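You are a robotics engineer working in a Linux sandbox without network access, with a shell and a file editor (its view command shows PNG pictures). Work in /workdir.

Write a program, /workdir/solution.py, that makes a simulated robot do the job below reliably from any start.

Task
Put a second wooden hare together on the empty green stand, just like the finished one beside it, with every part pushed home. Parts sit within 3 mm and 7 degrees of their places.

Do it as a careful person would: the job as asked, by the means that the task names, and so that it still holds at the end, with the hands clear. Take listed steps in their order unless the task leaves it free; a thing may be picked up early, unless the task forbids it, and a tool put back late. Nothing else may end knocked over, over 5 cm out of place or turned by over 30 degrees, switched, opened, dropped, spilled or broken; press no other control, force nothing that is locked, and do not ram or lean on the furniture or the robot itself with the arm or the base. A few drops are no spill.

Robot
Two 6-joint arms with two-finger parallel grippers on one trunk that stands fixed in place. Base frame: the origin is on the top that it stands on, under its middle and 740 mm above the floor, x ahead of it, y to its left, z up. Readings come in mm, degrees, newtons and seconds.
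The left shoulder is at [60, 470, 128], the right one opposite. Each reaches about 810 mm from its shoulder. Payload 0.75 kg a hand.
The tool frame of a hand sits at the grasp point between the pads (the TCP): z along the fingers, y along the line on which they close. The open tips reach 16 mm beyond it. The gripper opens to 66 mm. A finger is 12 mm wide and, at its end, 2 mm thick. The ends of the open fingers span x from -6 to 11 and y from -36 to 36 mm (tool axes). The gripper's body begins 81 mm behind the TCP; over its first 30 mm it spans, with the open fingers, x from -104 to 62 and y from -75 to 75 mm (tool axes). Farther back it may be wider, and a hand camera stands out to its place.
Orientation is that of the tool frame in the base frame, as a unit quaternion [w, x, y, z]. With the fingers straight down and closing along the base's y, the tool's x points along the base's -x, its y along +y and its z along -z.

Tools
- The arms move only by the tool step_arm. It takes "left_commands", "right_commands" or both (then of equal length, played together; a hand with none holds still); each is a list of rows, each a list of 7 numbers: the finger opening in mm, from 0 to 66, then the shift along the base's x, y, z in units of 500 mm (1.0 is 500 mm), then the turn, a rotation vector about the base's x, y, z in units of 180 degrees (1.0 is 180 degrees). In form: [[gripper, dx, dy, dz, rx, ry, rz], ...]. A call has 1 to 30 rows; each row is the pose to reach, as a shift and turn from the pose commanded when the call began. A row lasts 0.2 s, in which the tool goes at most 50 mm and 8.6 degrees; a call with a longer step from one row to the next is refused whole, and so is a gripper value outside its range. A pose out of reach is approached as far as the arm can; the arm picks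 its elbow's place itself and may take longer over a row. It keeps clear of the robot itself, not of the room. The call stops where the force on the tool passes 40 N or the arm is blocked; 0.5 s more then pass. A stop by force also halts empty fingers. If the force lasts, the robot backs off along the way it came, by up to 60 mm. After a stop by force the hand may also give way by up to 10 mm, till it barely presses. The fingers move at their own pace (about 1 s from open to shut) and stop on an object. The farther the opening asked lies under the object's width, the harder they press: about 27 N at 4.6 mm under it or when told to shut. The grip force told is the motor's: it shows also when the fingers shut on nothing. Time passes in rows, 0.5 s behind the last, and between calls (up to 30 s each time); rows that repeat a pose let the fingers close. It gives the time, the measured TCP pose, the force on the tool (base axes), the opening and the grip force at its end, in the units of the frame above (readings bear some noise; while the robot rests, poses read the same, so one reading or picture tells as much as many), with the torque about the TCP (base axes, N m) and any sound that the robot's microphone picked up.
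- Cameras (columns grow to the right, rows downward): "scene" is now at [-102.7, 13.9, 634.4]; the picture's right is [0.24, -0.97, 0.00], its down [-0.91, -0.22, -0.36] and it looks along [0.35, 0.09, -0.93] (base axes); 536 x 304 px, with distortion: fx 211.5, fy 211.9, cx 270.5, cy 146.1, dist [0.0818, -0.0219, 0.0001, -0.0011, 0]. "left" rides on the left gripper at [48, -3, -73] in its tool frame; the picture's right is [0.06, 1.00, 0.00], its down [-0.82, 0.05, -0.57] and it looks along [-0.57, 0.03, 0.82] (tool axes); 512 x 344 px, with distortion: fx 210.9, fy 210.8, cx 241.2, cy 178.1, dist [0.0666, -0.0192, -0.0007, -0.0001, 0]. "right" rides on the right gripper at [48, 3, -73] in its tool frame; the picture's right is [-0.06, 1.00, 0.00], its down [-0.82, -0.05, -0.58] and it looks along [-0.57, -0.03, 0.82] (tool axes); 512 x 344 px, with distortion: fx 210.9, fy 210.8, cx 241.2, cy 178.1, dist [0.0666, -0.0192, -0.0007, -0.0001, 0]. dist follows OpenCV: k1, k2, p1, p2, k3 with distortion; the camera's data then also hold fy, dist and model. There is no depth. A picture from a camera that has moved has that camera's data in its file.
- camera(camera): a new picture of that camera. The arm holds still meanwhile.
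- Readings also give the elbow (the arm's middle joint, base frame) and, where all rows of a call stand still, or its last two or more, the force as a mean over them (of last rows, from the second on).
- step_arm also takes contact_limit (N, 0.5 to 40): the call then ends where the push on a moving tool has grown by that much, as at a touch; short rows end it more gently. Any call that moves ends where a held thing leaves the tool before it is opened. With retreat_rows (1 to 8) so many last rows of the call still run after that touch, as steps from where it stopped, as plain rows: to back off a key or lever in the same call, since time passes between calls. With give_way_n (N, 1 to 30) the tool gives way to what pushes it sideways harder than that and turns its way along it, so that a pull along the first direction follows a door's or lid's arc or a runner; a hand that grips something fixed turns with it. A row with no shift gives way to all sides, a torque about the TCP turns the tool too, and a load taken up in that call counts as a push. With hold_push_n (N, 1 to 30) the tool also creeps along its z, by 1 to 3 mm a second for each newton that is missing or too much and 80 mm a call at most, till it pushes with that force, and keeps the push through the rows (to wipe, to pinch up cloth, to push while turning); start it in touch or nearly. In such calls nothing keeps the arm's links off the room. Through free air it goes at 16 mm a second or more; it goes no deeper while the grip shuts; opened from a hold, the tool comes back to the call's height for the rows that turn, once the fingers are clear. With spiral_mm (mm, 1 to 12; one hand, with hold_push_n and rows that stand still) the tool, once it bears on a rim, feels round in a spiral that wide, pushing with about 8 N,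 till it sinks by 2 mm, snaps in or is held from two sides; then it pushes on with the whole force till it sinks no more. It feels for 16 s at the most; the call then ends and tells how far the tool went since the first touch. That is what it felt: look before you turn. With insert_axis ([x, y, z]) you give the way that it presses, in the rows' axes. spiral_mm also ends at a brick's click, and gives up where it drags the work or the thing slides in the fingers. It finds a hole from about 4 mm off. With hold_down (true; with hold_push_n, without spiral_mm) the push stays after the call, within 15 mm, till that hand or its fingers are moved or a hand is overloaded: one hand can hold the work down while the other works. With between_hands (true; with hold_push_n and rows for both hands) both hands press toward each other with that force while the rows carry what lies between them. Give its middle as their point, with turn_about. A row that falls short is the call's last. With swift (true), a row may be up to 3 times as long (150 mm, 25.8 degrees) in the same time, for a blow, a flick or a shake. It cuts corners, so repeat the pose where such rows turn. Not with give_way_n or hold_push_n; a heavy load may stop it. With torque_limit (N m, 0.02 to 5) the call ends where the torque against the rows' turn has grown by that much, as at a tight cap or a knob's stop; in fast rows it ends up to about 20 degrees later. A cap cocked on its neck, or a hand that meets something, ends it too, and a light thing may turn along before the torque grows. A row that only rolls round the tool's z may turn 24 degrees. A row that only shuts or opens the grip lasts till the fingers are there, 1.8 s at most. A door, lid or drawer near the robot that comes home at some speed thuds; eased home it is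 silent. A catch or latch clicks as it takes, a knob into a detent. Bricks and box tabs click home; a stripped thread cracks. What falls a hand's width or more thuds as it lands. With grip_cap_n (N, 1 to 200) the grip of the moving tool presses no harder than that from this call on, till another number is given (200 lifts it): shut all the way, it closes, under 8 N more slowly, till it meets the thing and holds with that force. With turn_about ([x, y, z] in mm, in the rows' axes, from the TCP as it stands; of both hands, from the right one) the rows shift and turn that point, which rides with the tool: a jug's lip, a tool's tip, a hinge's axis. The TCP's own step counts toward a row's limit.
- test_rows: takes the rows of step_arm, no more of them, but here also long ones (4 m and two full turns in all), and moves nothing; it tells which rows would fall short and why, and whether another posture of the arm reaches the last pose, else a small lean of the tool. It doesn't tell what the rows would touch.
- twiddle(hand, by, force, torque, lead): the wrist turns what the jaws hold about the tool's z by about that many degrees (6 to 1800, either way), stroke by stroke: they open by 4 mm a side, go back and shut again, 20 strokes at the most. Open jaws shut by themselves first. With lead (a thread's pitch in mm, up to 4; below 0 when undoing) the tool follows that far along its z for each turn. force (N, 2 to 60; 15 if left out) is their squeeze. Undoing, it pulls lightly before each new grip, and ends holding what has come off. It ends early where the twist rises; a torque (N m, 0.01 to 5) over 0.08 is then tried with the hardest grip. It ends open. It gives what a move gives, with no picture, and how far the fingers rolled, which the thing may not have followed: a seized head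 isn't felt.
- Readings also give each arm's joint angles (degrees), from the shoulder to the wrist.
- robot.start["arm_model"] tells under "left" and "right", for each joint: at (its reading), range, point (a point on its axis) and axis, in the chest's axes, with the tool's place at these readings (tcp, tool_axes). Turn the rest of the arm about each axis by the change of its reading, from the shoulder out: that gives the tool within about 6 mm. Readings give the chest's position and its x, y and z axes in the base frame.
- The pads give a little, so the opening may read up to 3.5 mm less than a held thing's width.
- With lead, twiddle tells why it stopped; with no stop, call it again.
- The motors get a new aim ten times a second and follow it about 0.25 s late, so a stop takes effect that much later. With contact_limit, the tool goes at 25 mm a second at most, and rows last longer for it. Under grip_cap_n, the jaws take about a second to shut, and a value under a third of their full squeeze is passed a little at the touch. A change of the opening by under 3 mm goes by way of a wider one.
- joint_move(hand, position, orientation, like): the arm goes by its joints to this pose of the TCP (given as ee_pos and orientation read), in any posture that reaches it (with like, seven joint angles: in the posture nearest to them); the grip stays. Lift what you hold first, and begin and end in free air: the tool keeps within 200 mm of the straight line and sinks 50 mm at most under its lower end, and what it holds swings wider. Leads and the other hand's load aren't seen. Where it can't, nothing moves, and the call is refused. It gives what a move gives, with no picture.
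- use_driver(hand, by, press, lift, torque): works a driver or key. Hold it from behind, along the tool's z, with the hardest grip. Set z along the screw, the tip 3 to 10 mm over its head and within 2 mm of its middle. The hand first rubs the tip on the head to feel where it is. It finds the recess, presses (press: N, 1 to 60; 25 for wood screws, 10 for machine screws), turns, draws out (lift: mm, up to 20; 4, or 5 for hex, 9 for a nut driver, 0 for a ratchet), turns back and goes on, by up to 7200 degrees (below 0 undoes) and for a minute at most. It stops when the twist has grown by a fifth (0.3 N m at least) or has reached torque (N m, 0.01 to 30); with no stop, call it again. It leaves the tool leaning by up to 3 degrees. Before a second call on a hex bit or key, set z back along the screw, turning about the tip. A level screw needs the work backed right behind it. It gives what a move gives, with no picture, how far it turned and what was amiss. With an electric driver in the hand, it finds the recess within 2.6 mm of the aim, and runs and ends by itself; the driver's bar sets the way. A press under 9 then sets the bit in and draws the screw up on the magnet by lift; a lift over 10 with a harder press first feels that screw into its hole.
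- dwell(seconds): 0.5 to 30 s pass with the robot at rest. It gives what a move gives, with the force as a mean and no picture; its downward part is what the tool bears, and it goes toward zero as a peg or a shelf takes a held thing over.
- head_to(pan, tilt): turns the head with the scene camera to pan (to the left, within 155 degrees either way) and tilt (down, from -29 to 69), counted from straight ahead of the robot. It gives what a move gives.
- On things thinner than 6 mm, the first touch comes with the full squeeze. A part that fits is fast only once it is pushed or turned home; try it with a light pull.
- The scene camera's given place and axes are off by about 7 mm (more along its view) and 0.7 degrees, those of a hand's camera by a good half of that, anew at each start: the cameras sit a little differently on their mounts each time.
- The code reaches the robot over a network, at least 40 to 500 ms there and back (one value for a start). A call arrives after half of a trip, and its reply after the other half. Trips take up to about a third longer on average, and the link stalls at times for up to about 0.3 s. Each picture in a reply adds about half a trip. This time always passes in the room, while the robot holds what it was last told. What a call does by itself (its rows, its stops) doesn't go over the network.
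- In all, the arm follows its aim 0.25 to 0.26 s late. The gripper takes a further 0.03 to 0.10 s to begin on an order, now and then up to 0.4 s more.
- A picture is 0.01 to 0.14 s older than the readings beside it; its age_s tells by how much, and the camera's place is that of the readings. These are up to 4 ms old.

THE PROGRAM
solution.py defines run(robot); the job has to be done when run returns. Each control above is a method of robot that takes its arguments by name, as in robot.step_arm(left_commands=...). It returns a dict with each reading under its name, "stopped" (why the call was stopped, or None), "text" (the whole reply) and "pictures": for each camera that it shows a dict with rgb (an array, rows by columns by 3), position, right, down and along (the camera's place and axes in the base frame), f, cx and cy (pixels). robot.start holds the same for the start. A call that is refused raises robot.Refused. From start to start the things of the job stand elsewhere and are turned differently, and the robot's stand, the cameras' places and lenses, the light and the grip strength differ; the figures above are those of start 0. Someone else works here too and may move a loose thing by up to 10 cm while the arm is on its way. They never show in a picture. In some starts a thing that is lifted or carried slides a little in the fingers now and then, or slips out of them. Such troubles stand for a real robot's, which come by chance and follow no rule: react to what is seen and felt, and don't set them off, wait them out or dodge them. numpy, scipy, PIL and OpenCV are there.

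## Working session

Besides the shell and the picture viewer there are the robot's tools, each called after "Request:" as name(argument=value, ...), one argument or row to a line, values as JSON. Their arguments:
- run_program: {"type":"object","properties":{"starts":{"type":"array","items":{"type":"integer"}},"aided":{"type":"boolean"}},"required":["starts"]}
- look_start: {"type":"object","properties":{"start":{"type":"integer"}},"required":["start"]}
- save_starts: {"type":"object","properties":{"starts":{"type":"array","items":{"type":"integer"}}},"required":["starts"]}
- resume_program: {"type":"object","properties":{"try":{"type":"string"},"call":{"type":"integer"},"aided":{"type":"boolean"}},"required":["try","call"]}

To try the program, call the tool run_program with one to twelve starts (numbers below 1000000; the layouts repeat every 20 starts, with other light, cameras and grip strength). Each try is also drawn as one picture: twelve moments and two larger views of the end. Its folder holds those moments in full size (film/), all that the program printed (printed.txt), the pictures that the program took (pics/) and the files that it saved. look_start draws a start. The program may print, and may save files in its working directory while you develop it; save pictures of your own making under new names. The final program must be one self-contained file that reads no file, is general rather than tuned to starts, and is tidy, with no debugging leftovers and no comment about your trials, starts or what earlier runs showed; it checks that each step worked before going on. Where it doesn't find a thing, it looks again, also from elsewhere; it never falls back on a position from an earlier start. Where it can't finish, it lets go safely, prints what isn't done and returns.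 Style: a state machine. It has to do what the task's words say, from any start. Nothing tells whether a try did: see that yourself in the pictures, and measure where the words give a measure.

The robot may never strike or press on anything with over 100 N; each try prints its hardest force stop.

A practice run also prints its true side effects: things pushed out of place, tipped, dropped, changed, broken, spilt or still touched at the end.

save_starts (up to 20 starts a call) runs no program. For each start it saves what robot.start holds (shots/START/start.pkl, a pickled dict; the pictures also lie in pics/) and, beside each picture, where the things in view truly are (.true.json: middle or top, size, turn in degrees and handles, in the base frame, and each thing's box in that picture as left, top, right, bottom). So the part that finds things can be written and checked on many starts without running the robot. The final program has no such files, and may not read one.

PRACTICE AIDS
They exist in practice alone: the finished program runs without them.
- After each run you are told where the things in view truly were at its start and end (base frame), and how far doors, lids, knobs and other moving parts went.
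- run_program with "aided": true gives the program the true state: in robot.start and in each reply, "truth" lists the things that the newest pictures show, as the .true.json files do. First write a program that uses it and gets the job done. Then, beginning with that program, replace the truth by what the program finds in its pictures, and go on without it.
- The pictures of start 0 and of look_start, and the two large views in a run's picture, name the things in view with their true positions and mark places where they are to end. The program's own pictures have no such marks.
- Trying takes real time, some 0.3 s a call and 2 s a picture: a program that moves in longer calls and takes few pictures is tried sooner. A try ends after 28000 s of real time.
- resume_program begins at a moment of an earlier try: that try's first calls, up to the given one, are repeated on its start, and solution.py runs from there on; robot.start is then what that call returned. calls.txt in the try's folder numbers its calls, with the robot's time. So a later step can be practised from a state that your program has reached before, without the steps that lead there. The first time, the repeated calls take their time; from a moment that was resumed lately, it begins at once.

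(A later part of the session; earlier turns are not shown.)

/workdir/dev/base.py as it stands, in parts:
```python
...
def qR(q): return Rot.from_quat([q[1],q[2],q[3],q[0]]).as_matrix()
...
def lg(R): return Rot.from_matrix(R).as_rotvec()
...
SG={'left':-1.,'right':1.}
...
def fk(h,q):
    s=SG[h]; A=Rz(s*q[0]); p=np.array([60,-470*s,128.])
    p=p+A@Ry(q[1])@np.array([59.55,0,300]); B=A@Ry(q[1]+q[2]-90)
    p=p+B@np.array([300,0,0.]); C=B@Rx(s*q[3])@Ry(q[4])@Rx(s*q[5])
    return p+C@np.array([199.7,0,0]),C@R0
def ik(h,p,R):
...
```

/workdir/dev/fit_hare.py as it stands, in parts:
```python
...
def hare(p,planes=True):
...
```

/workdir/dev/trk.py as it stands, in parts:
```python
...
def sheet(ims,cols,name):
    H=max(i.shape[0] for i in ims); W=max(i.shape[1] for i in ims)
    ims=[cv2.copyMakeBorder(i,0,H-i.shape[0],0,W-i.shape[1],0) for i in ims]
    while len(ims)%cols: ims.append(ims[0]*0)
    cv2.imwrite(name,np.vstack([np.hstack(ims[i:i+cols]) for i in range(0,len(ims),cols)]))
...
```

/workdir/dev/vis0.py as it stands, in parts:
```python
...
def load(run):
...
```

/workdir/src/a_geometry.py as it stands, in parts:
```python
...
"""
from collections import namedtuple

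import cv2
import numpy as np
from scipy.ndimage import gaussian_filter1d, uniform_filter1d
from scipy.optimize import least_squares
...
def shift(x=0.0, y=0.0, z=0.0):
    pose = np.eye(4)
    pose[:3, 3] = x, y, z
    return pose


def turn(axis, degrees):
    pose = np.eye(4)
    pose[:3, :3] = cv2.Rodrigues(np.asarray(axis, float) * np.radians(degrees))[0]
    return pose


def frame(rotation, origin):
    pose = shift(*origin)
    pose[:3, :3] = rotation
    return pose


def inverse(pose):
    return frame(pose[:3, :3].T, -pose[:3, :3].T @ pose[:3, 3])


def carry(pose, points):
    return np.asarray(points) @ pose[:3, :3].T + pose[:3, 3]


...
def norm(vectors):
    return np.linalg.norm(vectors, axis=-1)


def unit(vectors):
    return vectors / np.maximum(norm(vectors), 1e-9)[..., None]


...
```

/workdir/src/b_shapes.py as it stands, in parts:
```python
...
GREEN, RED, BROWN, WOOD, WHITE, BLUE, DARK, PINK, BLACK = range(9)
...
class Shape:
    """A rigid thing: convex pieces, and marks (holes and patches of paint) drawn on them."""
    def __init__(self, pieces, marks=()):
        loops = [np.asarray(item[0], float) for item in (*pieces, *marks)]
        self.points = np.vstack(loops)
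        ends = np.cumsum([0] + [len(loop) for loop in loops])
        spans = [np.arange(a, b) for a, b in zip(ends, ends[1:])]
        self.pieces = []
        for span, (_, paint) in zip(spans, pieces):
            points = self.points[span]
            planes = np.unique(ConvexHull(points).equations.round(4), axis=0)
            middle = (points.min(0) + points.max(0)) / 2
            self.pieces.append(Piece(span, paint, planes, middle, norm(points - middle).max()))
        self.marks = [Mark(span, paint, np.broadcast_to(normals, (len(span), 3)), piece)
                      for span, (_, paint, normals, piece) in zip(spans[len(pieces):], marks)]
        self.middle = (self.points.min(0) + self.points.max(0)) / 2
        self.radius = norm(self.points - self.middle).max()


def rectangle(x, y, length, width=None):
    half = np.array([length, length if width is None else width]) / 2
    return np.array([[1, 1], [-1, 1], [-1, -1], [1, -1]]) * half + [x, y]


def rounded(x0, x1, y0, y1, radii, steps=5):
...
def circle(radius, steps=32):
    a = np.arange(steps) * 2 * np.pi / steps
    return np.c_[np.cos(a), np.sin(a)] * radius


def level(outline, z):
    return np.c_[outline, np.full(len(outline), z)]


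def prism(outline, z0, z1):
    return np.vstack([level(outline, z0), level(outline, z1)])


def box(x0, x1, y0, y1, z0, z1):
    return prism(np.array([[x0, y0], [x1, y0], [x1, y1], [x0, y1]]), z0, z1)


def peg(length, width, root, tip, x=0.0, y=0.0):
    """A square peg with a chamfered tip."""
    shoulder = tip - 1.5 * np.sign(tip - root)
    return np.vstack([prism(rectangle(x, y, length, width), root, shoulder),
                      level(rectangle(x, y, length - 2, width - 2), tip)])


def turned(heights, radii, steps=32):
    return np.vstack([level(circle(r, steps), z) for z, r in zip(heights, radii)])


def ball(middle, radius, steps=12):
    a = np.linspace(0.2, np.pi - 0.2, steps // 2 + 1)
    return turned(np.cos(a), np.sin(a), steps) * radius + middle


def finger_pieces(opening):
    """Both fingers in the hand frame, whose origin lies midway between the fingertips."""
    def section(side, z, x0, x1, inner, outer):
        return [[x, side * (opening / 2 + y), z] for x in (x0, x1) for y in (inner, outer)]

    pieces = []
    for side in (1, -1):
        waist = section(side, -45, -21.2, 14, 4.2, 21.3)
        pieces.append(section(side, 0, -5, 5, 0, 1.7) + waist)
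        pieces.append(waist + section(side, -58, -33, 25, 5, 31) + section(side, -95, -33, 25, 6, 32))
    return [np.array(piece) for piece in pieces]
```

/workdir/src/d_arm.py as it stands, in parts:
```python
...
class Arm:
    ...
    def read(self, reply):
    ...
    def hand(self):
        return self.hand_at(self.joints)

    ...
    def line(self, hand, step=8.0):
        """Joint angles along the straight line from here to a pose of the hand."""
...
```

View /workdir/v/a.png

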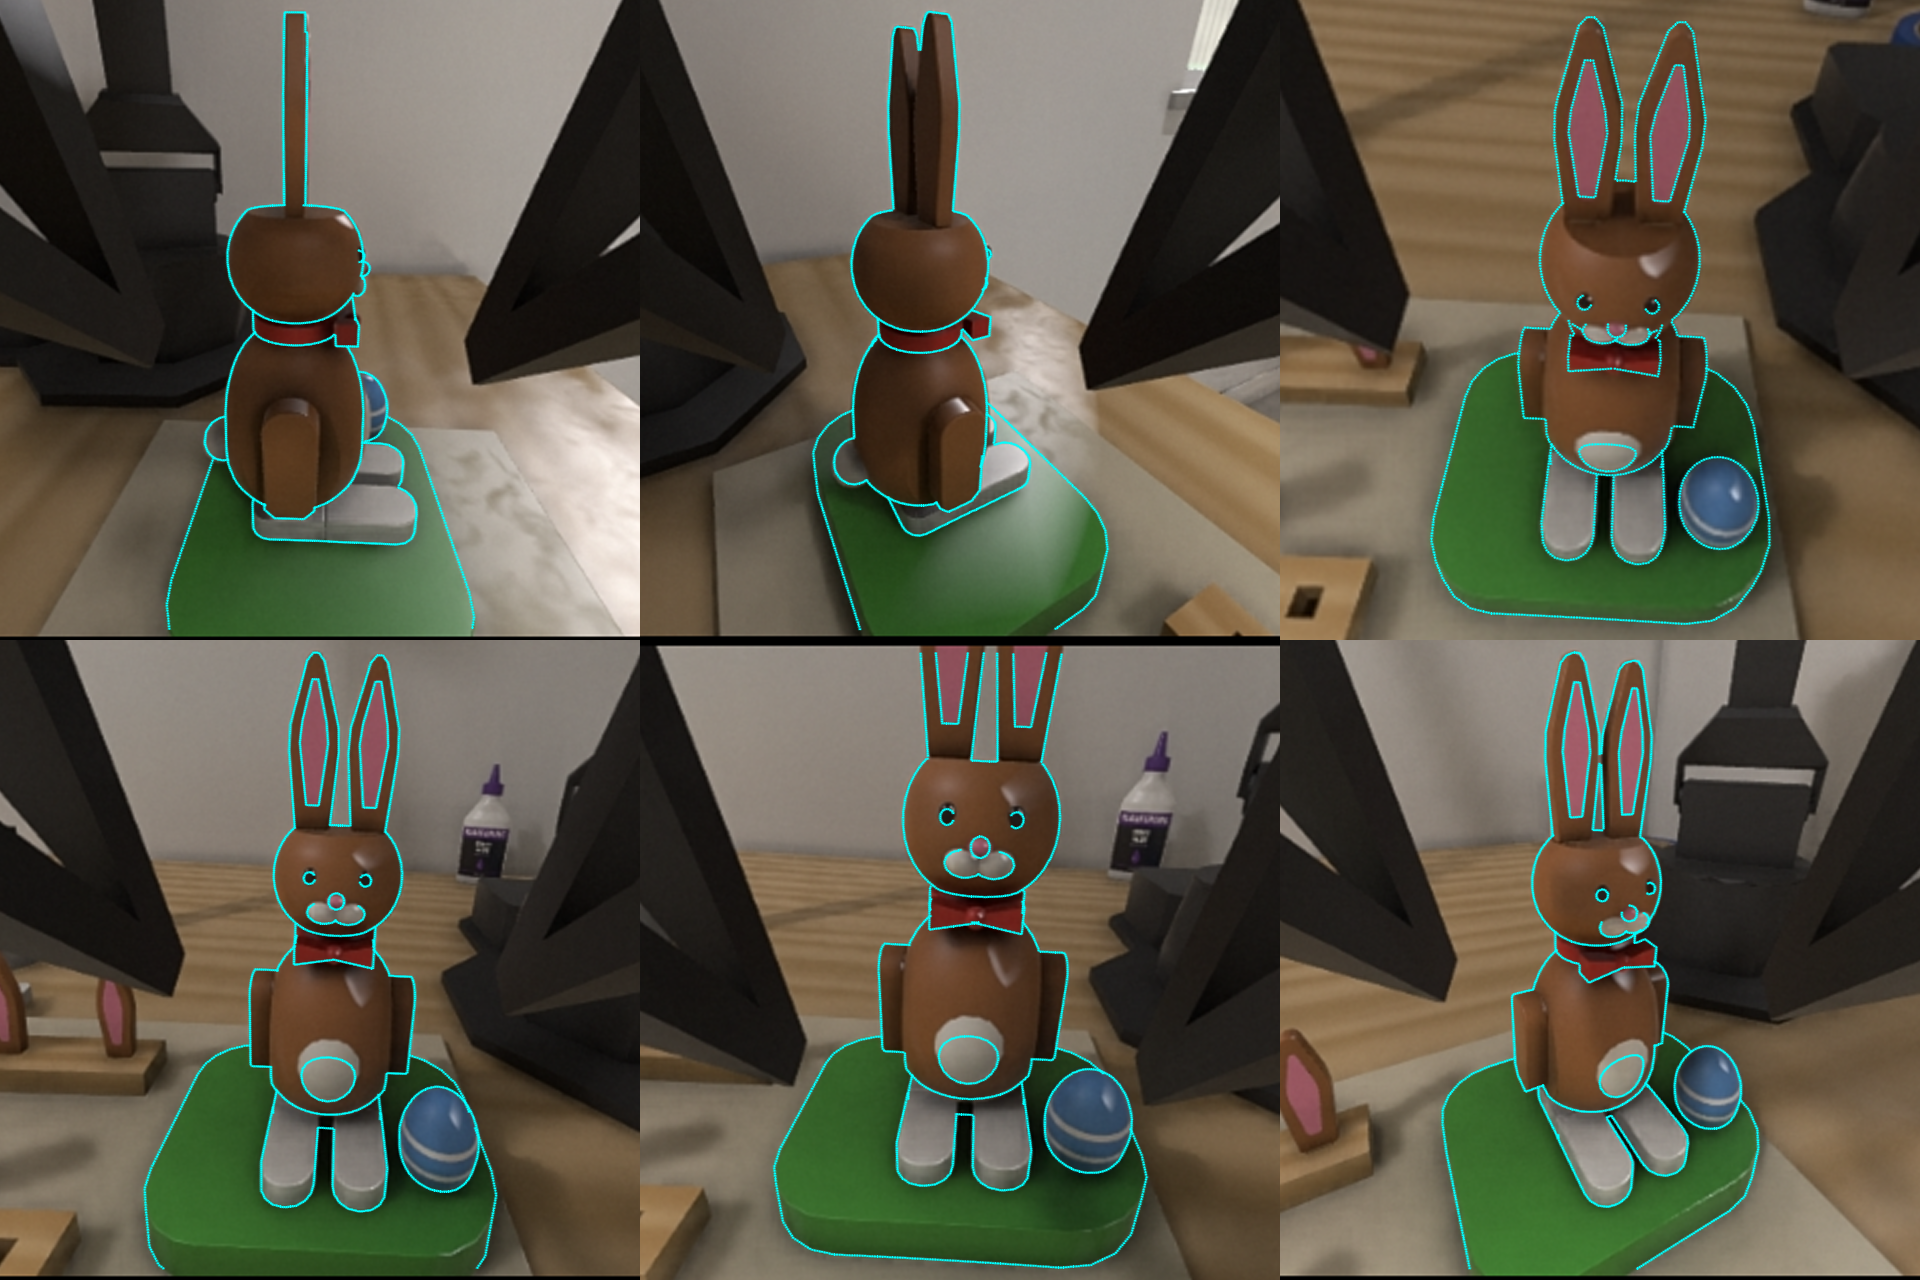

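```bash
cd /workdir
cd dev; python an3b.py; cd ..; ls runs/005_start0/pics | grep png | tr '\n' ' '
```

```text
006_start0 left 16 raw [2.  2.  0.8 0.7 0.3 0.2] [ 0.2  3.5 -9.2  0.9  0.4 -1. ]
    0 [0.22 0.13 0.36 0.5  0.27 0.17] [-0.3  0.2 -0.2  0.3  0.9 -1.   1.1  0.1  8.8  0.4  0.   0.6]
    1 [0.25 0.12 0.35 0.5  0.25 0.17] [-0.3  0.1 -0.   0.3  0.8 -0.8  1.2  0.5  8.1  0.3 -0.1  0.7  0.  -0.  -0.4 -0.3]
    2 [0.21 0.11 0.36 0.49 0.25 0.17] [-0.3  0.1 -0.   0.3  0.8 -1.   1.   0.6  7.9  0.3  0.1  0.5  0.   0.  -0.9 -0.7  0.1 -0.   0.1  0.1]
006_start0 right 16 raw [3.  4.1 0.9 0.6 0.7 0.2] [ 0.7 -3.1 -1.2 -0.6 -0.3  1.9]
    0 [0.57 0.31 0.68 0.26 0.31 0.11] [-0.3  0.3 -0.   0.1  0.7 -0.3  0.9 -2.1 -1.5 -0.6  1.1 -1.6]
    1 [0.58 0.3  0.66 0.26 0.32 0.12] [-0.3 -0.2 -0.3  0.1  0.6 -0.1  0.8 -2.2 -1.4 -0.6  1.2 -1.7  0.1  0.1  0.1 -0.3]
    2 [0.58 0.3  0.66 0.26 0.32 0.11] [-0.3 -0.1 -0.1  0.1  0.6 -0.1  0.7 -2.2 -1.3 -0.6  1.2 -1.7  0.1  0.1  0.2 -0.3 -0.1 -0.1 -0.  -0. ]
006_start2 left 12 raw [3.6 3.  0.6 1.5 0.8 0.3] [ 1.2 -0.2  6.5  0.1  0.2  3.7]
    0 [0.24 0.21 0.29 0.21 0.44 0.17] [-0.1  0.  -0.3  0.2  0.4  2.8 -1.1  0.5 -5.5 -0.3  0.5 -1. ]
    1 [0.25 0.22 0.29 0.21 0.41 0.19] [-0.1  0.1 -0.6  0.2  0.3  2.8 -1.2  0.7 -6.  -0.3  0.5 -1.1 -0.   0.1 -0.2 -0.3]
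    2 [0.23 0.23 0.31 0.19 0.41 0.19] [-0.1  0.1 -0.4  0.1  0.3  2.7 -1.2  0.6 -6.1 -0.3  0.6 -1.1 -0.   0.2  0.1 -0.7  0.1 -0.4 -0.1  0.1]
006_start2 right 16 raw [2.5 4.6 5.1 0.9 0.4 0.5] [-4.1 -5.7  6.2  0.7  3.2 -0.6]
    0 [0.43 0.37 0.45 0.22 0.39 0.14] [-1.5 -0.7  0.5  3.4  1.2 -0.9 -3.5 -0.3 -1.  -0.4 -0.2 -0.5]
    1 [0.3  0.28 0.31 0.21 0.47 0.12] [-1.5 -1.4 -0.4  3.4  1.3 -1.  -3.4 -0.9  0.1 -0.3 -0.3 -0.4  0.1  0.3  0.7 -0.1]
    2 [0.3  0.29 0.31 0.21 0.47 0.12] [-1.5 -0.7 -0.2  3.4  1.3 -1.  -3.4 -0.9  0.1 -0.3 -0.3 -0.4  0.1  0.3  0.5 -0.1 -0.7 -0.2  0.  -0. ]
006_start8 left 16 raw [3.6 3.3 2.8 0.3 0.5 0.2] [ 6.   4.2  3.6  1.4 -1.8 -0.1]
    0 [0.29 0.38 0.37 0.22 0.25 0.14] [ 0.4  0.9 -1.  -1.9  0.9  1.1 -1.1 -2.3 -7.8 -0.1 -0.2  0.3]
    1 [0.36 0.26 0.3  0.19 0.22 0.11] [ 0.5  1.2 -0.3 -1.9  0.6  1.2 -0.9 -1.1 -9.8 -0.2 -0.3  0.4 -0.  -0.1 -1.1 -0.7]
    2 [0.37 0.25 0.28 0.19 0.23 0.1 ] [ 0.5  0.6 -0.2 -1.9  0.6  1.2 -1.  -1.2 -9.7 -0.2 -0.2  0.4 -0.  -0.1 -0.9 -0.6  0.6 -0.2 -0.  -0. ]
006_start8 right 16 raw [4.2 5.  2.5 1.3 1.6 0.7] [-5.4 -6.3  8.3 -0.2  2.7  1.9]
    0 [0.81 0.37 0.33 0.27 1.37 0.23] [-1.2 -0.7  0.3  2.4  1.6 -1.8  0.4  0.7 -3.4 -0.1  1.1 -1.5]
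    1 [0.72 0.37 0.32 0.24 1.39 0.23] [-1.2 -1.1 -0.9  2.4  1.6 -2.   0.6  0.2 -2.2  0.2  1.  -1.3  0.   0.3  1.1  0.3]
    2 [0.68 0.34 0.32 0.24 1.4  0.23] [-1.2 -0.5 -0.3  2.4  1.6 -2.   0.6  0.2 -2.1  0.2  1.  -1.4  0.   0.2  1.4  0.4 -0.5 -0.3 -0.1 -0. ]
006_start12 left 15 raw [2.6 2.4 0.9 0.3 0.4 0.2] [ 1.2 -2.2  1.9 -0.4 -1.3 -0.2]
    0 [0.34 0.24 0.47 0.25 0.31 0.19] [ 0.5 -0.1  0.2 -0.7 -1.  -0.1  1.2 -2.1 -4.1 -0.2  0.3 -0.4]
    1 [0.33 0.24 0.41 0.22 0.32 0.19] [ 0.6 -0.6 -0.6 -0.7 -1.   0.   1.2 -2.2 -3.9 -0.1  0.3 -0.4  0.1  0.2  0.2 -0.1]
    2 [0.27 0.23 0.43 0.22 0.31 0.19] [ 0.6 -0.3 -0.3 -0.7 -1.   0.3  1.5 -2.2 -4.  -0.1  0.1 -0.1  0.1  0.2 -0.1 -0.2 -0.3 -0.3  0.1  0. ]
006_start12 right 16 raw [2.  2.2 3.1 0.2 0.3 0.3] [-3.6  1.3  2.1  1.   2.2 -1.8]
    0 [0.4  0.32 0.52 0.1  0.13 0.11] [-0.8 -0.4  0.4  2.4 -0.   1.4 -1.3 -2.6  2.4 -0.3  0.6 -0.3]
    1 [0.31 0.31 0.36 0.11 0.12 0.12] [-0.8 -1.1  0.5  2.6 -0.1  0.9 -0.8 -3.   3.3 -0.2  0.2  0.1  0.1  0.   0.6  0.1]
    2 [0.31 0.3  0.36 0.11 0.13 0.12] [-0.8 -0.6  0.3  2.6 -0.1  0.7 -0.7 -3.   3.3 -0.2  0.2  0.2  0.1  0.   0.5  0.1 -0.6  0.3  0.  -0. ]
000_left.png 000_right.png 000_scene.png 004_left.png 009_left.png 014_left.png 019_left.png 024_left.png 029_left.png 033_left.png 038_left.png 043_left.png 048_left.png 053_left.png 058_left.png 063_left.png 068_left.png 073_left.png 078_left.png 085_right.png 090_right.png 095_right.png 099_right.png 104_right.png 110_right.png 115_right.png 121_right.png 126_right.png 131_right.png 135_right.png 140_right.png 144_right.png 149_right.png 154_right.png 158_right.png 163_right.png 168_right.png 172_right.png 177_right.png 181_right.png 186_right.png 
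```

```bash
cd /workdir/dev; cat > t1.py <<'E'
from models0 import *
st,P=load('005')
ims=[]
for i in list(range(16,28))+list(range(33,36)):
    p=P[i]; ims.append(cv2.resize(p.rgb[::-1,::-1,::-1][86:266,181:361],None,fx=2,fy=2,interpolation=cv2.INTER_CUBIC))
sheet(ims,5,'/workdir/v/a.png')
E
python t1.py
```

```text
(no output)
```

View /workdir/v/a.png

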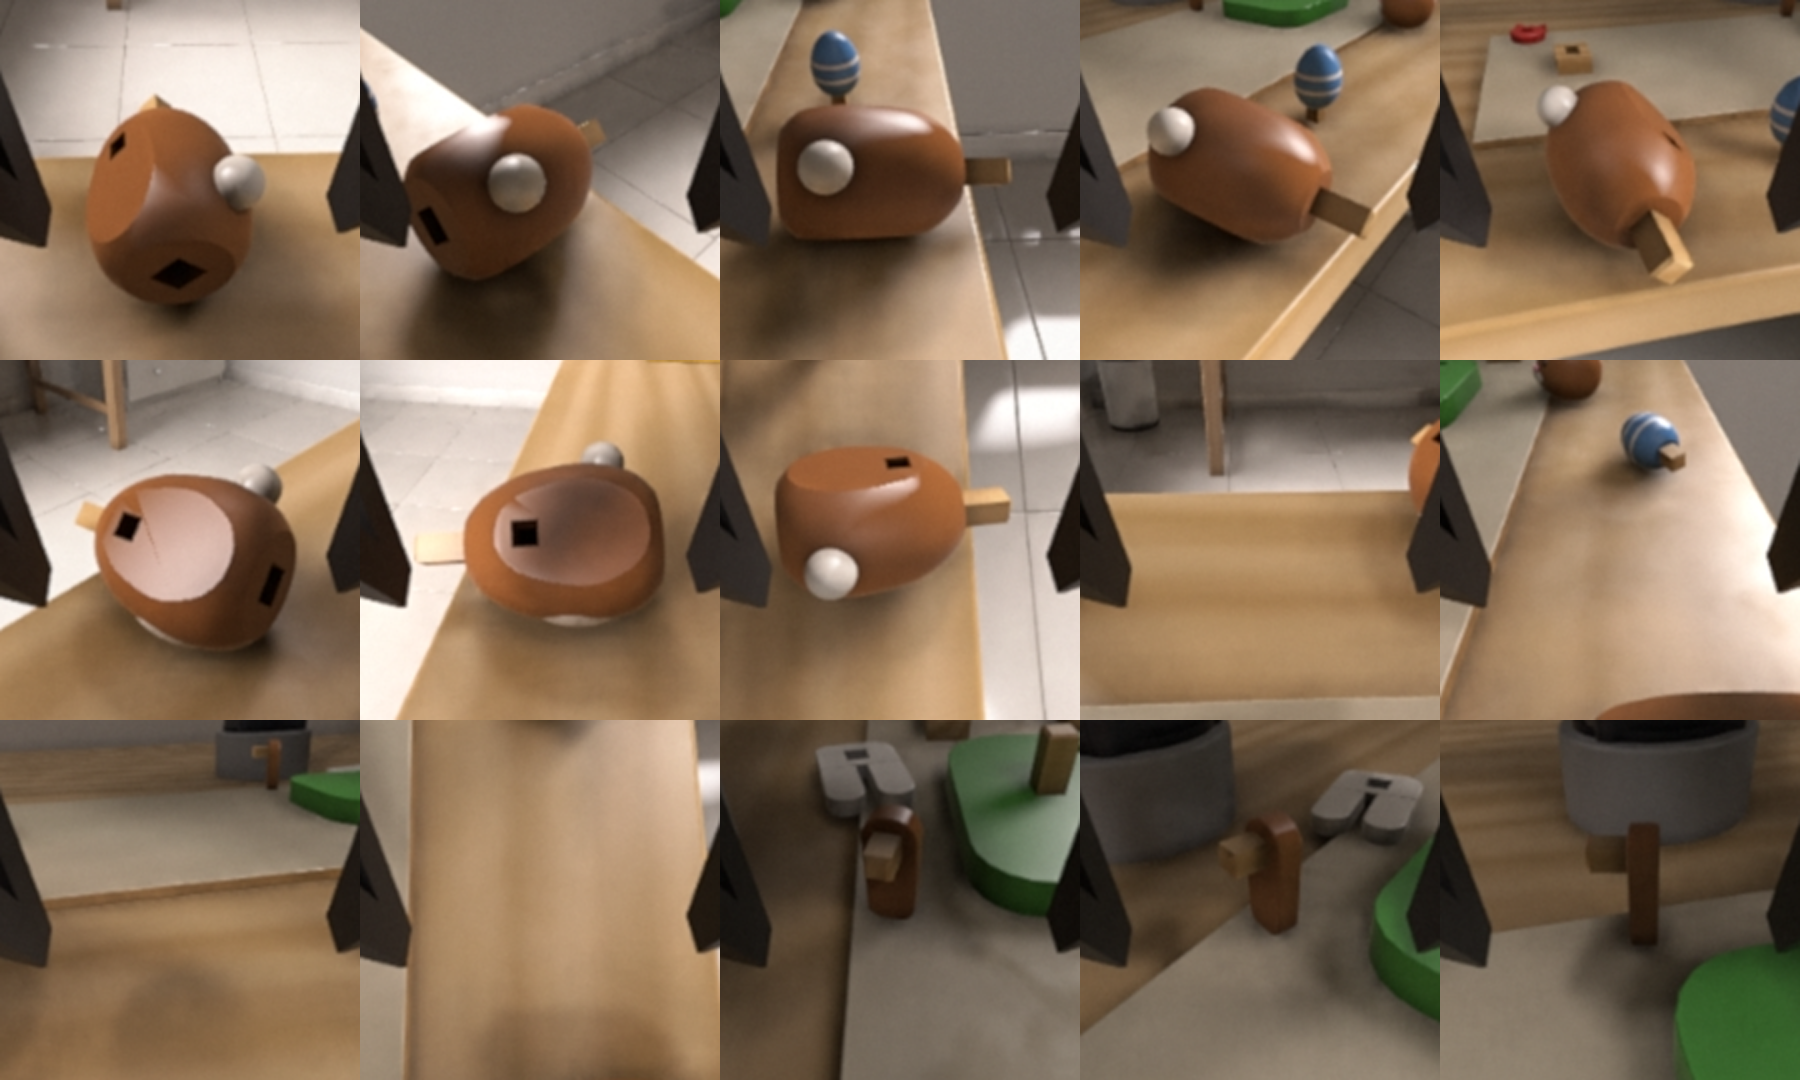

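```bash
cd /workdir/dev; cat > an5.py <<'E'
from base import *
import glob
np.set_printoptions(suppress=True,linewidth=200,precision=2)
def jac(h,q):
    p,R=fk(h,q); J=[]
    for e in np.eye(6):
        p1,R1=fk(h,q+e*.01); J.append(np.r_[(p1-p)/1000,lg(R1@R.T)]/np.radians(.01))
    return np.array(J).T
for run in sorted(glob.glob('/workdir/runs/00[68]*/log.pkl')):
  st,log=pickle.load(open(run,'rb'))
  for h in SG:
    A=[];B=[];prev=None
    for tag,o,c in log:
        if tag!='go' or o['stopped']: continue
        q=ik(h,o[h+'_ee_pos'],qR(o[h+'_orientation'])); qc=ik(h,*c[h])
        if q is None or qc is None or np.abs(q-qc).max()>6: continue
        A.append(qc-q); B.append(jac(h,q).T@np.r_[o[h+'_force'],o[h+'_moment']])
    A=np.array(A);B=np.array(B)
    if len(A)<10: continue
    print(run[14:26],h,len(A),'Nm/deg',np.array([np.polyfit(A[:,j],B[:,j],1)[0] for j in range(6)]),'corr',np.array([np.corrcoef(A[:,j],B[:,j])[0,1] for j in range(6)]),'off',np.array([np.polyfit(A[:,j],B[:,j],1)[1] for j in range(6)]))
E
python an5.py; cat e5.py
```

```text
006_start0/l left 82 Nm/deg [-0.14 -0.03 -0.74  0.02  0.26 -0.01] corr [-0.21 -0.04 -0.59  0.14  0.25 -0.14] off [0.12 0.08 0.31 0.03 0.24 0.  ]
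006_start0/l right 81 Nm/deg [-0.02 -0.01 -1.11 -0.07  0.41  0.01] corr [-0.02 -0.02 -0.71 -0.32  0.31  0.16] off [-0.03  0.1   0.31  0.02 -0.09 -0.01]
006_start12/ left 82 Nm/deg [-0.03 -0.14 -0.48  0.01  0.04 -0.  ] corr [-0.04 -0.29 -0.42  0.06  0.05 -0.07] off [-0.01  0.04  0.13  0.   -0.06  0.  ]
006_start12/ right 82 Nm/deg [ 0.17  0.09 -0.21  0.01 -0.27  0.  ] corr [ 0.09  0.14 -0.14  0.02 -0.2   0.05] off [-0.01  0.15 -0.08 -0.   -0.13  0.01]
006_start2/l left 82 Nm/deg [-0.05  0.   -0.86 -0.04  0.34 -0.  ] corr [-0.07  0.   -0.59 -0.18  0.32 -0.09] off [ 0.05  0.12  0.32 -0.05  0.24 -0.  ]
006_start2/l right 82 Nm/deg [ 0.28  0.2  -0.18 -0.01  0.01 -0.  ] corr [ 0.21  0.34 -0.15 -0.02  0.01 -0.07] off [-0.03  0.22 -0.1   0.01 -0.19  0.01]
006_start8/l left 80 Nm/deg [-0.05 -0.1  -0.69 -0.01 -0.01 -0.01] corr [-0.07 -0.16 -0.46 -0.06 -0.02 -0.19] off [-0.01  0.   -0.38 -0.04 -0.1   0.01]
006_start8/l right 82 Nm/deg [ 0.03 -0.22 -0.86 -0.04  0.26 -0.  ] corr [ 0.03 -0.35 -0.6  -0.16  0.27 -0.03] off [ 0.02  0.    0.02  0.   -0.13  0.  ]
008_start0/l left 10 Nm/deg [-0.11  0.21 -1.84  0.02 -0.7   0.01] corr [-0.13  0.77 -0.87  0.15 -0.4   0.22] off [ 0.06 -0.    1.1   0.02 -0.72 -0.01]
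008_start0/l right 10 Nm/deg [ 0.25 -0.54 -1.13 -0.   -0.39  0.04] corr [ 0.19 -0.5  -0.39 -0.02 -0.37  0.4 ] off [ 0.09  0.    0.27 -0.02 -0.1   0.  ]
008_start12/ left 10 Nm/deg [ 0.78  0.19 -1.6  -0.07 -0.16 -0.01] corr [ 0.55  0.52 -0.89 -0.27 -0.14 -0.16] off [-0.33  0.12  1.24 -0.11 -0.29  0.01]
008_start12/ right 10 Nm/deg [-0.58 -0.23  0.35 -0.02 -0.63 -0.01] corr [-0.38 -0.35  0.18 -0.03 -0.67 -0.14] off [ 0.22  0.23  0.35 -0.05 -0.23  0.  ]
008_start2/l left 10 Nm/deg [-0.15  0.22 -2.36  0.03 -0.78  0.01] corr [-0.36  0.39 -0.98  0.2  -0.48  0.18] off [ 0.05  0.18  0.6   0.   -0.31  0.  ]
008_start2/l right 10 Nm/deg [ 0.12 -0.07 -0.66  0.06 -0.36 -0.01] corr [ 0.1  -0.29 -0.48  0.21 -0.4  -0.4 ] off [ 0.09  0.22  0.75  0.   -0.05  0.02]
def run(robot):
    d=Dev(robot)
    try: main(d)
    finally: d.save()
def main(d):
    S=np.array([t for t in d.last['truth'] if t['name']=='hare stand'][0]['centre'])
    d.go('left',[330,330,280]); d.go('right',[330,-330,280])
    for k,(PL,PR) in enumerate([(([300,S[1]+30,130],Rz(-90)@DOWN),([250,-280,120],Rz(0)@Ry(-30)@DOWN)),(([330,300,250],Rz(-20)@Ry(-30)@DOWN),([230,-30,130],Rz(150)@Ry(-15)@DOWN))]):
        if k: jgo(d,'left',*PL); jgo(d,'right',*PR)
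        else: jgo(d,'right',*PR); jgo(d,'left',*PL)
        q0={h:ik(h,*d.cmd[h]) for h in SG}
        for a in [1,2,2.5,2.75,3,2.7,2.4,2.1,1.8,1.5,1.2,.9,.6,.3,0,-.5,-1,-.7,-.4,-.1,.2,.5,.8,1.1,1.4,2,-1,2,-1]:
            rows={}
            for h in SG:
                p,R=fk(h,q0[h]+a*np.array([.6,-1,1,1,1,1])); p0,Ra=d.cmd[h]
                r=[66.]+[float(x) for x in np.r_[(p-p0)/500,lg(R@Ra.T)/np.pi]]
                rows[h+'_commands']=[[66.]+[x/2 for x in r[1:]],r]; d.cmd[h]=(p,R)
            d.note(d.r.step_arm(**rows),('tri',k,a))
    h='right'
    jgo(d,'left',[330,330,280],DOWN)
    jgo(d,h,[S[0]+25,S[1]-35,70],Rz(90)@DOWN); d.go(h,*d.cmd[h],g=0,hold=4)
    def show(o): print('|'.join(l for l in o['text'].split('\n') if not l.startswith(('left','chest','head','right_elbow','right joints','right_joint')))); print('   keys',[k for k in o if not k.startswith(('left','right','chest','head'))])
    z=[0.]*7
    show(d.r.step_arm(right_commands=[[0,0,0,-(i+1)*5/500,0,0,0] for i in range(12)],contact_limit=5))
    show(d.r.step_arm(right_commands=[z]*2))
    show(d.r.step_arm(right_commands=[z]*10,hold_push_n=15))
    show(d.r.step_arm(right_commands=[z]*2))
    show(d.r.step_arm(right_commands=[z]*5,hold_push_n=15,spiral_mm=3))
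    show(d.r.step_arm(right_commands=[z]*2))
    for i in range(4): show(d.r.step_arm(right_commands=[[0,0,0,-4/500,0,0,0]]))
    show(d.r.step_arm(right_commands=[[0,0,0,30/500,0,0,0]]))
    show(d.r.step_arm(right_commands=[[0,0,0,30/500,0,0,0]]))
```

```bash
cd /workdir/src; mv c_vision.py d_vision.py; mv d_arm.py e_arm.py
python - <<'E'
s=open('a_geometry.py').read()
s=s.replace("from collections import namedtuple\n","import copy\nfrom collections import namedtuple\nfrom functools import cached_property, lru_cache\n")
s=s.replace("from scipy.ndimage","from scipy.interpolate import CubicSpline\nfrom scipy.ndimage")
open('a_geometry.py','w').write(s)
s=open('b_shapes.py').read()
s=s.replace('''        self.middle = (self.points.min(0) + self.points.max(0)) / 2
        self.radius = norm(self.points - self.middle).max()
''','''        self.low, self.high = self.points.min(0), self.points.max(0)
        self.middle = (self.low + self.high) / 2
        self.radius = norm(self.points - self.middle).max()

    @cached_property
    def skin(self):
        """Points about 4 mm apart along the edges of the pieces."""
        points = []
        for piece in self.pieces:
            corners = self.points[piece.corners]
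            points.append(corners)
            sides = np.unique(np.sort(ConvexHull(corners).simplices[:, [0, 1, 1, 2, 2, 0]].reshape(-1, 2)), axis=0)
            points += [np.linspace(a, b, int(norm(b - a) / 4) + 2) for a, b in corners[sides] if norm(b - a) > 6]
        points = np.vstack(points)
        return points[np.unique((points / 3).round(), axis=0, return_index=True)[1]]

    def distance(self, points, horizon):
        """How near the points come (negative inside), if that is under horizon."""
        points = points[np.maximum(self.low - points, points - self.high).max(1) < horizon]
        for piece in self.pieces:
            near = points[norm(points - piece.middle) < piece.radius + max(horizon, 0)]
            if len(near):
                horizon = min(horizon, (near @ piece.planes[:, :3].T + piece.planes[:, 3]).max(1).min())
        return horizon


def joined(things):
    """One shape out of several, each at its pose."""
    pieces, marks = [], []
    for shape, pose in things:
        points = carry(pose, shape.points)
        marks += [(points[m.corners], m.paint, m.normals @ pose[:3, :3].T, m.piece + len(pieces)) for m in shape.marks]
        pieces += [(points[piece.corners], piece.paint) for piece in shape.pieces]
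    return Shape(pieces, marks)


def clearance(movers, obstacles, horizon=20.0):
    """The least gap between two lists of placed shapes, if that is under horizon."""
    for shape, pose in movers:
        for other, place in obstacles:
            between = inverse(place) @ pose
            middle = carry(between, shape.middle)
            if norm(middle - middle.clip(other.low, other.high)) < shape.radius + max(horizon, 0):
                horizon = other.distance(carry(between, shape.skin), horizon)
                horizon = shape.distance(carry(inverse(between), other.skin), horizon)
    return horizon
''')
s=s.replace('''def ball(''','''def barrel(heights, radii, rings=13, steps=32):
    """A turned piece with a smooth profile through these radii."""
    share = -np.cos(np.linspace(0.35, np.pi - 0.35, rings))
    z = np.interp(share, share[[0, -1]], [heights[0], heights[-1]])
    return turned(z, np.sqrt(CubicSpline(heights, np.square(radii))(z)), steps)


def ball(''')
s=s[:s.index('def finger_pieces')].rstrip()+'\n\n\n'
open('b_shapes.py','w').write(s)
E
cat > c_parts.py <<'E'
# ---------------------------------------------------------------- the things of the job
# A part's frame has x to the hare's front, y to its left and z up, as the part sits in the hare.

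BOARD_TOP, STAND_TOP = 6.0, 22.0
Grasp = namedtuple("Grasp", "hand width cost")
Kind = namedtuple("Kind", "name shape seats way travel joint symmetries grasps")


def hole(x, y, z, length, width=None, facing=Z):
    return level(rectangle(x, y, length, width), z), DARK, facing, 0


def grasps(centre, across, width, depth, best_lean, leans, cost=0.0):
    """Grasps that close along a line and come from above, leaning about that line.

    The fingertips reach depth beyond the centre. A negative lean lowers the hand's camera.
    """
    result = []
    for closing in (across, -across):
        upright = frame(np.c_[np.cross(Z, closing), closing, -Z], centre)
        result += [Grasp(upright @ turn(Y, lean) @ shift(z=depth), width, cost + ((lean - best_lean) / 30) ** 2)
                   for lean in leans]
    return result


def spins(count):
    return [turn(Z, 360 * k / count) for k in range(count)]


def make_stand():
    plate = prism(rounded(-48, 48, -60, 60, (30, 30, 24, 24)), BOARD_TOP, STAND_TOP)
    return Shape([(plate, GREEN), (peg(12, 12, STAND_TOP, 47, x=-10), WOOD)], [hole(20, 39, STAND_TOP, 8.5)])


def make_board():
    blocks = [box(-55, -35, 92, 176, 6, 19), box(32, 62, 145, 175, 6, 19),
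              box(28, 66, 97, 119, 6, 19), box(-24, 14, -271, -249, 6, 19)]
    return Shape([(box(-95, 95, -330, 330, 0, BOARD_TOP), WHITE)] + [(block, WOOD) for block in blocks])


def make_feet():
    toe = rounded(13.5, 46, 3.2, 21, (8.3, 0, 0, 8.3), 4)
    outlines = [rounded(-15, 13.5, -21, 21, (0, 7, 7, 0), 4), toe, toe * [1, -1]]
    shape = Shape([(prism(part, 0.2, 8.6), WHITE) for part in outlines],
                  [hole(0, 0, 9, 12.4), hole(0, 0, 0, 12.4, facing=-Z)])
    holds = [grasp for x, cost in ((2, 0), (12, 0.7), (24, 2), (34, 3))
             for z, extra in ((1.8, 0), (3.5, 0.7), (5, 2))
             for grasp in grasps((x, 0, z), Y, 42, 0, 0, range(-45, 46, 15), cost + extra)]
    return Kind("feet", shape, [shift(-10, 0, 22)], -Z, 25.0, np.zeros(3), spins(1), holds)


def make_body():
    trunk = barrel(np.linspace(0, 64, 7), (16.3, 24.5, 26.1, 26, 24.5, 20.4, 10.3), 15, 40)
    trunk[:, 1] = trunk[:, 1].clip(-22, 22)
    belly = circle(1, 20) * [9.6, 11.5] + [0, 25.5]
    belly = np.c_[np.sqrt(26.3 ** 2 - belly[:, 0] ** 2), belly]
    sides = [(level(rectangle(0, 42, 8.6), 22 * side)[:, [0, 2, 1]], DARK, side * Y, 0) for side in (1, -1)]
    shape = Shape([(trunk, BROWN), (peg(9.7, 9.7, 64, 84), WOOD), (ball((-27.2, 0, 15.8), 8, 16), WHITE)],
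                  [hole(0, 0, 0, 12.4, facing=-Z), (belly, WHITE, unit(belly * [1, 1, 0]), 0), *sides])
    holds = grasps((0, 0, 36), Y, 44, 8, -15, range(-60, 61, 15))
    for angle in range(-60, 61, 15):
        holds += grasps((0, 0, 33), turn(Z, angle)[:3, 0], 52, 6, 0, range(-60, 61, 15), 6)
    return Kind("body", shape, [shift(-10, 0, 31)], -Z, 16.0, np.zeros(3), spins(1), holds)


def make_collar():
    wing = np.array([[x, y, side * z] for x in (14.2, 21.4) for y, z in ((0, 1.3), (13.1, 3.9)) for side in (1, -1)])
    shape = Shape([(prism(circle(15), -3.7, 3.7), RED), (wing, RED), (wing * [1, -1, 1], RED)],
                  [hole(0, 0, 4, 10.2), hole(0, 0, -4, 10.2, facing=-Z)])
    holds = [grasp for angle in (0, -15, 15) for z, extra in ((-2.3, 0), (-1, 0.7), (0.5, 2))
             for grasp in grasps((0, 0, z), turn(Z, angle)[:3, 1], 30, 0, 0, range(-45, 46, 15), extra + abs(angle) / 8)]
    holds += [grasp for z, extra in ((-2.3, 3), (-1, 4)) for grasp in grasps((3, 0, z), X, 36, 0, 0, range(-45, 46, 15), extra)]
    return Kind("collar", shape, [shift(-10, 0, 99)], -Z, 20.0, -4 * Z, [np.eye(4), turn(X, 180)], holds)


def make_head():
    pieces = [(barrel(np.linspace(0, 34, 5), (13, 21, 22.9, 21.6, 16.1), 11, 40), BROWN), (ball((22.8, 0, 14.9), 2.6), PINK)]
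    for side in (1, -1):
        pieces += [(ball((20.7, 3.8 * side, 10.3), np.array([2.9, 5.4, 3.6])), WHITE),
                   (ball((20.4, 8.8 * side, 21.8), np.array([1.9, 1.9, 2.4])), DARK)]
    shape = Shape(pieces, [hole(0, 0, 0, 10.2, facing=-Z), hole(0, 9.5, 34, 6.2, 8.2), hole(0, -9.5, 34, 6.2, 8.2)])
    holds = [grasp for angle in range(-45, 46, 15)
             for grasp in grasps((0, 0, 18), turn(Z, angle)[:3, 1], 46, 8, -15, range(-60, 61, 15), abs(angle) / 45)]
    return Kind("head", shape, [shift(-10, 0, 103)], -Z, 12.0, np.zeros(3), spins(1), holds)


def make_ear():
    def leaf(profile):
        return np.array(profile + [(-y, z) for y, z in profile[::-1]])

    blade = leaf([(5.9, 0), (8, 24.5), (7.6, 32), (2.6, 50), (0.8, 52)])
    inside = leaf([(2.1, 8), (4.5, 27), (3.9, 33), (0.9, 45)])
    shape = Shape([(prism(blade, -2.8, 2.8)[:, [2, 0, 1]], BROWN), (peg(5.8, 7.8, 0, -11), WOOD)],
                  [(level(inside, 3)[:, [2, 0, 1]], PINK, X, 0)])
    holds = grasps((0, 0, 28), X, 6, 8, -15, range(-60, 61, 15)) + grasps((0, 0, 28), Y, 16, 8, -15, range(-60, 61, 15), 1)
    return Kind("ear", shape, [shift(-10, -9.5, 137), shift(-10, 9.5, 137)], -Z, 11.0, -11 * Z, spins(1), holds)


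def make_arm():
    a = np.linspace(0, np.pi, 9)
    plate = np.vstack([np.c_[8.6 * np.cos(a), 2 + 7 * np.sin(a)], [[-8, -28], [-5.2, -31], [5.2, -31], [8, -28]]])
    shape = Shape([(prism(plate, 0, 8.8)[:, [0, 2, 1]], BROWN), (peg(8.4, 8.4, 0, -12.4)[:, [0, 2, 1]], WOOD)])
    holds = []
    for grasp in grasps((0, 5.5, -3), X, 17.5, 5, 0, range(-75, 76, 15)):
        outward = np.degrees(np.arcsin(-grasp.hand[1, 2]))
        holds.append(grasp._replace(cost=((outward - 30) / 30) ** 2 + (grasp.hand[1, 0] < 0)))
    holds += grasps((0, 4.4, -14), Y, 9, 4, 0, range(-75, 76, 15), 6)
    seats = [shift(-10, 22, 73), shift(-10, -22, 73) @ turn(Z, 180)]
    return Kind("arm", shape, seats, -Y, 12.4, -12.4 * Y, spins(1), holds)


def make_egg():
    shell = barrel(33.5 * np.array([0, 0.1, 0.3, 0.5, 0.7, 0.9, 1]), (4.5, 10, 12.8, 13.1, 11.5, 7.3, 1), 15, 28)
    shape = Shape([(shell, BLUE), (peg(8.2, 8.2, 0, -10), WOOD)])
    holds = [grasp for angle in range(0, 180, 15)
             for grasp in grasps((0, 0, 15), turn(Z, angle)[:3, 1], 26, 7, -30, range(-60, 61, 15))]
    return Kind("egg", shape, [shift(20, 39, 22)], -Z, 10.0, -10 * Z, spins(4), holds)


STAND, BOARD = make_stand(), make_board()
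FEET, EGG, BODY, ARM, COLLAR, HEAD, EAR = KINDS = (
    make_feet(), make_egg(), make_body(), make_arm(), make_collar(), make_head(), make_ear())
FINISHED_HARE = joined([(STAND, np.eye(4))] + [(kind.shape, seat) for kind in KINDS for seat in kind.seats])

# ---------------------------------------------------------------- the robot's own shapes
# The hand frame has the tool's axes, and its origin midway between the fingertips.

WRIST = Shape([(piece, BLACK) for piece in (
    box(-33, 20, -76, 76, -118, -94), box(20, 58, -24, 24, -128, -80),
    box(-107, -33, -32, 32, -158, -108), box(-50, 35, -40, 40, -250, -118))])
FOREARM_SHAPE = Shape([(prism(circle(48, 8), -20, 330)[:, [2, 0, 1]], BLACK)])
TRUNK = Shape([(piece, BLACK) for piece in (
    prism(circle(48, 16), 0, 46), prism(circle(34, 12), 46, 108),
    np.vstack([level(circle(24, 8), 108), level(circle(24, 8) - [130, 0], 600)]))])
ARM_BASE = Shape([(prism(circle(115, 12), 0, 30), BLACK), (prism(circle(70, 12), 30, 190), BLACK)])


@lru_cache(256)
def fingers(opening):
    """The tapered ends of both fingers, and their roots."""
    def section(side, z, x0, x1, inner, outer):
        return [[x, side * (opening / 2 + y), z] for x in (x0, x1) for y in (inner, outer)]

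    ends, roots = [], []
    for side in (1, -1):
        waist = section(side, -45, -21.2, 14, 4.2, 21.3)
        ends.append((section(side, 0, -5, 5, 0, 1.7) + waist, BLACK))
        roots.append((waist + section(side, -58, -33, 25, 5, 31) + section(side, -95, -33, 25, 6, 32), BLACK))
    return Shape(ends), Shape(roots)


def hand_shapes(hand, opening):
    return [(shape, hand) for shape in (*fingers(round(opening, 1)), WRIST)]


E
cd ..; cat > dev/build.py <<'E'
import glob,sys
src=''.join(open(f).read().rstrip()+'\n\n\n' for f in sorted(glob.glob('/workdir/src/[a-z]_*.py')))
open('/workdir/dev/lib.py','w').write(src.rstrip()+'\n')
if len(sys.argv)>1:
    extra=''.join(open('/workdir/dev/'+f).read()+'\n\n' for f in sys.argv[1:] if f!='final')
    open('/workdir/solution.py','w').write((src+extra).rstrip()+'\n')
E
python dev/build.py; cd dev; time python -c "
from lib import *
for k in KINDS: print(k.name,len(k.grasps),len(k.shape.skin),k.shape.low,k.shape.high)
print(len(FINISHED_HARE.skin),len(BOARD.skin),len(WRIST.skin),[len(s.skin) for s in fingers(30.)],len(FOREARM_SHAPE.skin),len(TRUNK.skin))"
```

```text
feet 168 402 [-15. -21.   0.] [46. 21.  9.]
egg 216 287 [-13.17035067 -13.17035067 -10.        ] [13.17035067 13.17035067 33.5       ]
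body 180 1083 [-35.2 -22.    0. ] [26.3 22.  84. ]
arm 44 189 [ -8.6 -12.4 -31. ] [8.6 8.8 9. ]
collar 154 274 [-15. -15.  -4.] [21.4 15.   4. ]
head 126 571 [-22.9 -22.9   0. ] [25.4 22.9 34. ]
ear 36 167 [ -2.9  -8.  -11. ] [ 3.  8. 52.]
4235 1972 1457 [246, 542] 1694 3567
real	0m1.277s
user	0m1.230s
sys	0m0.142s
```

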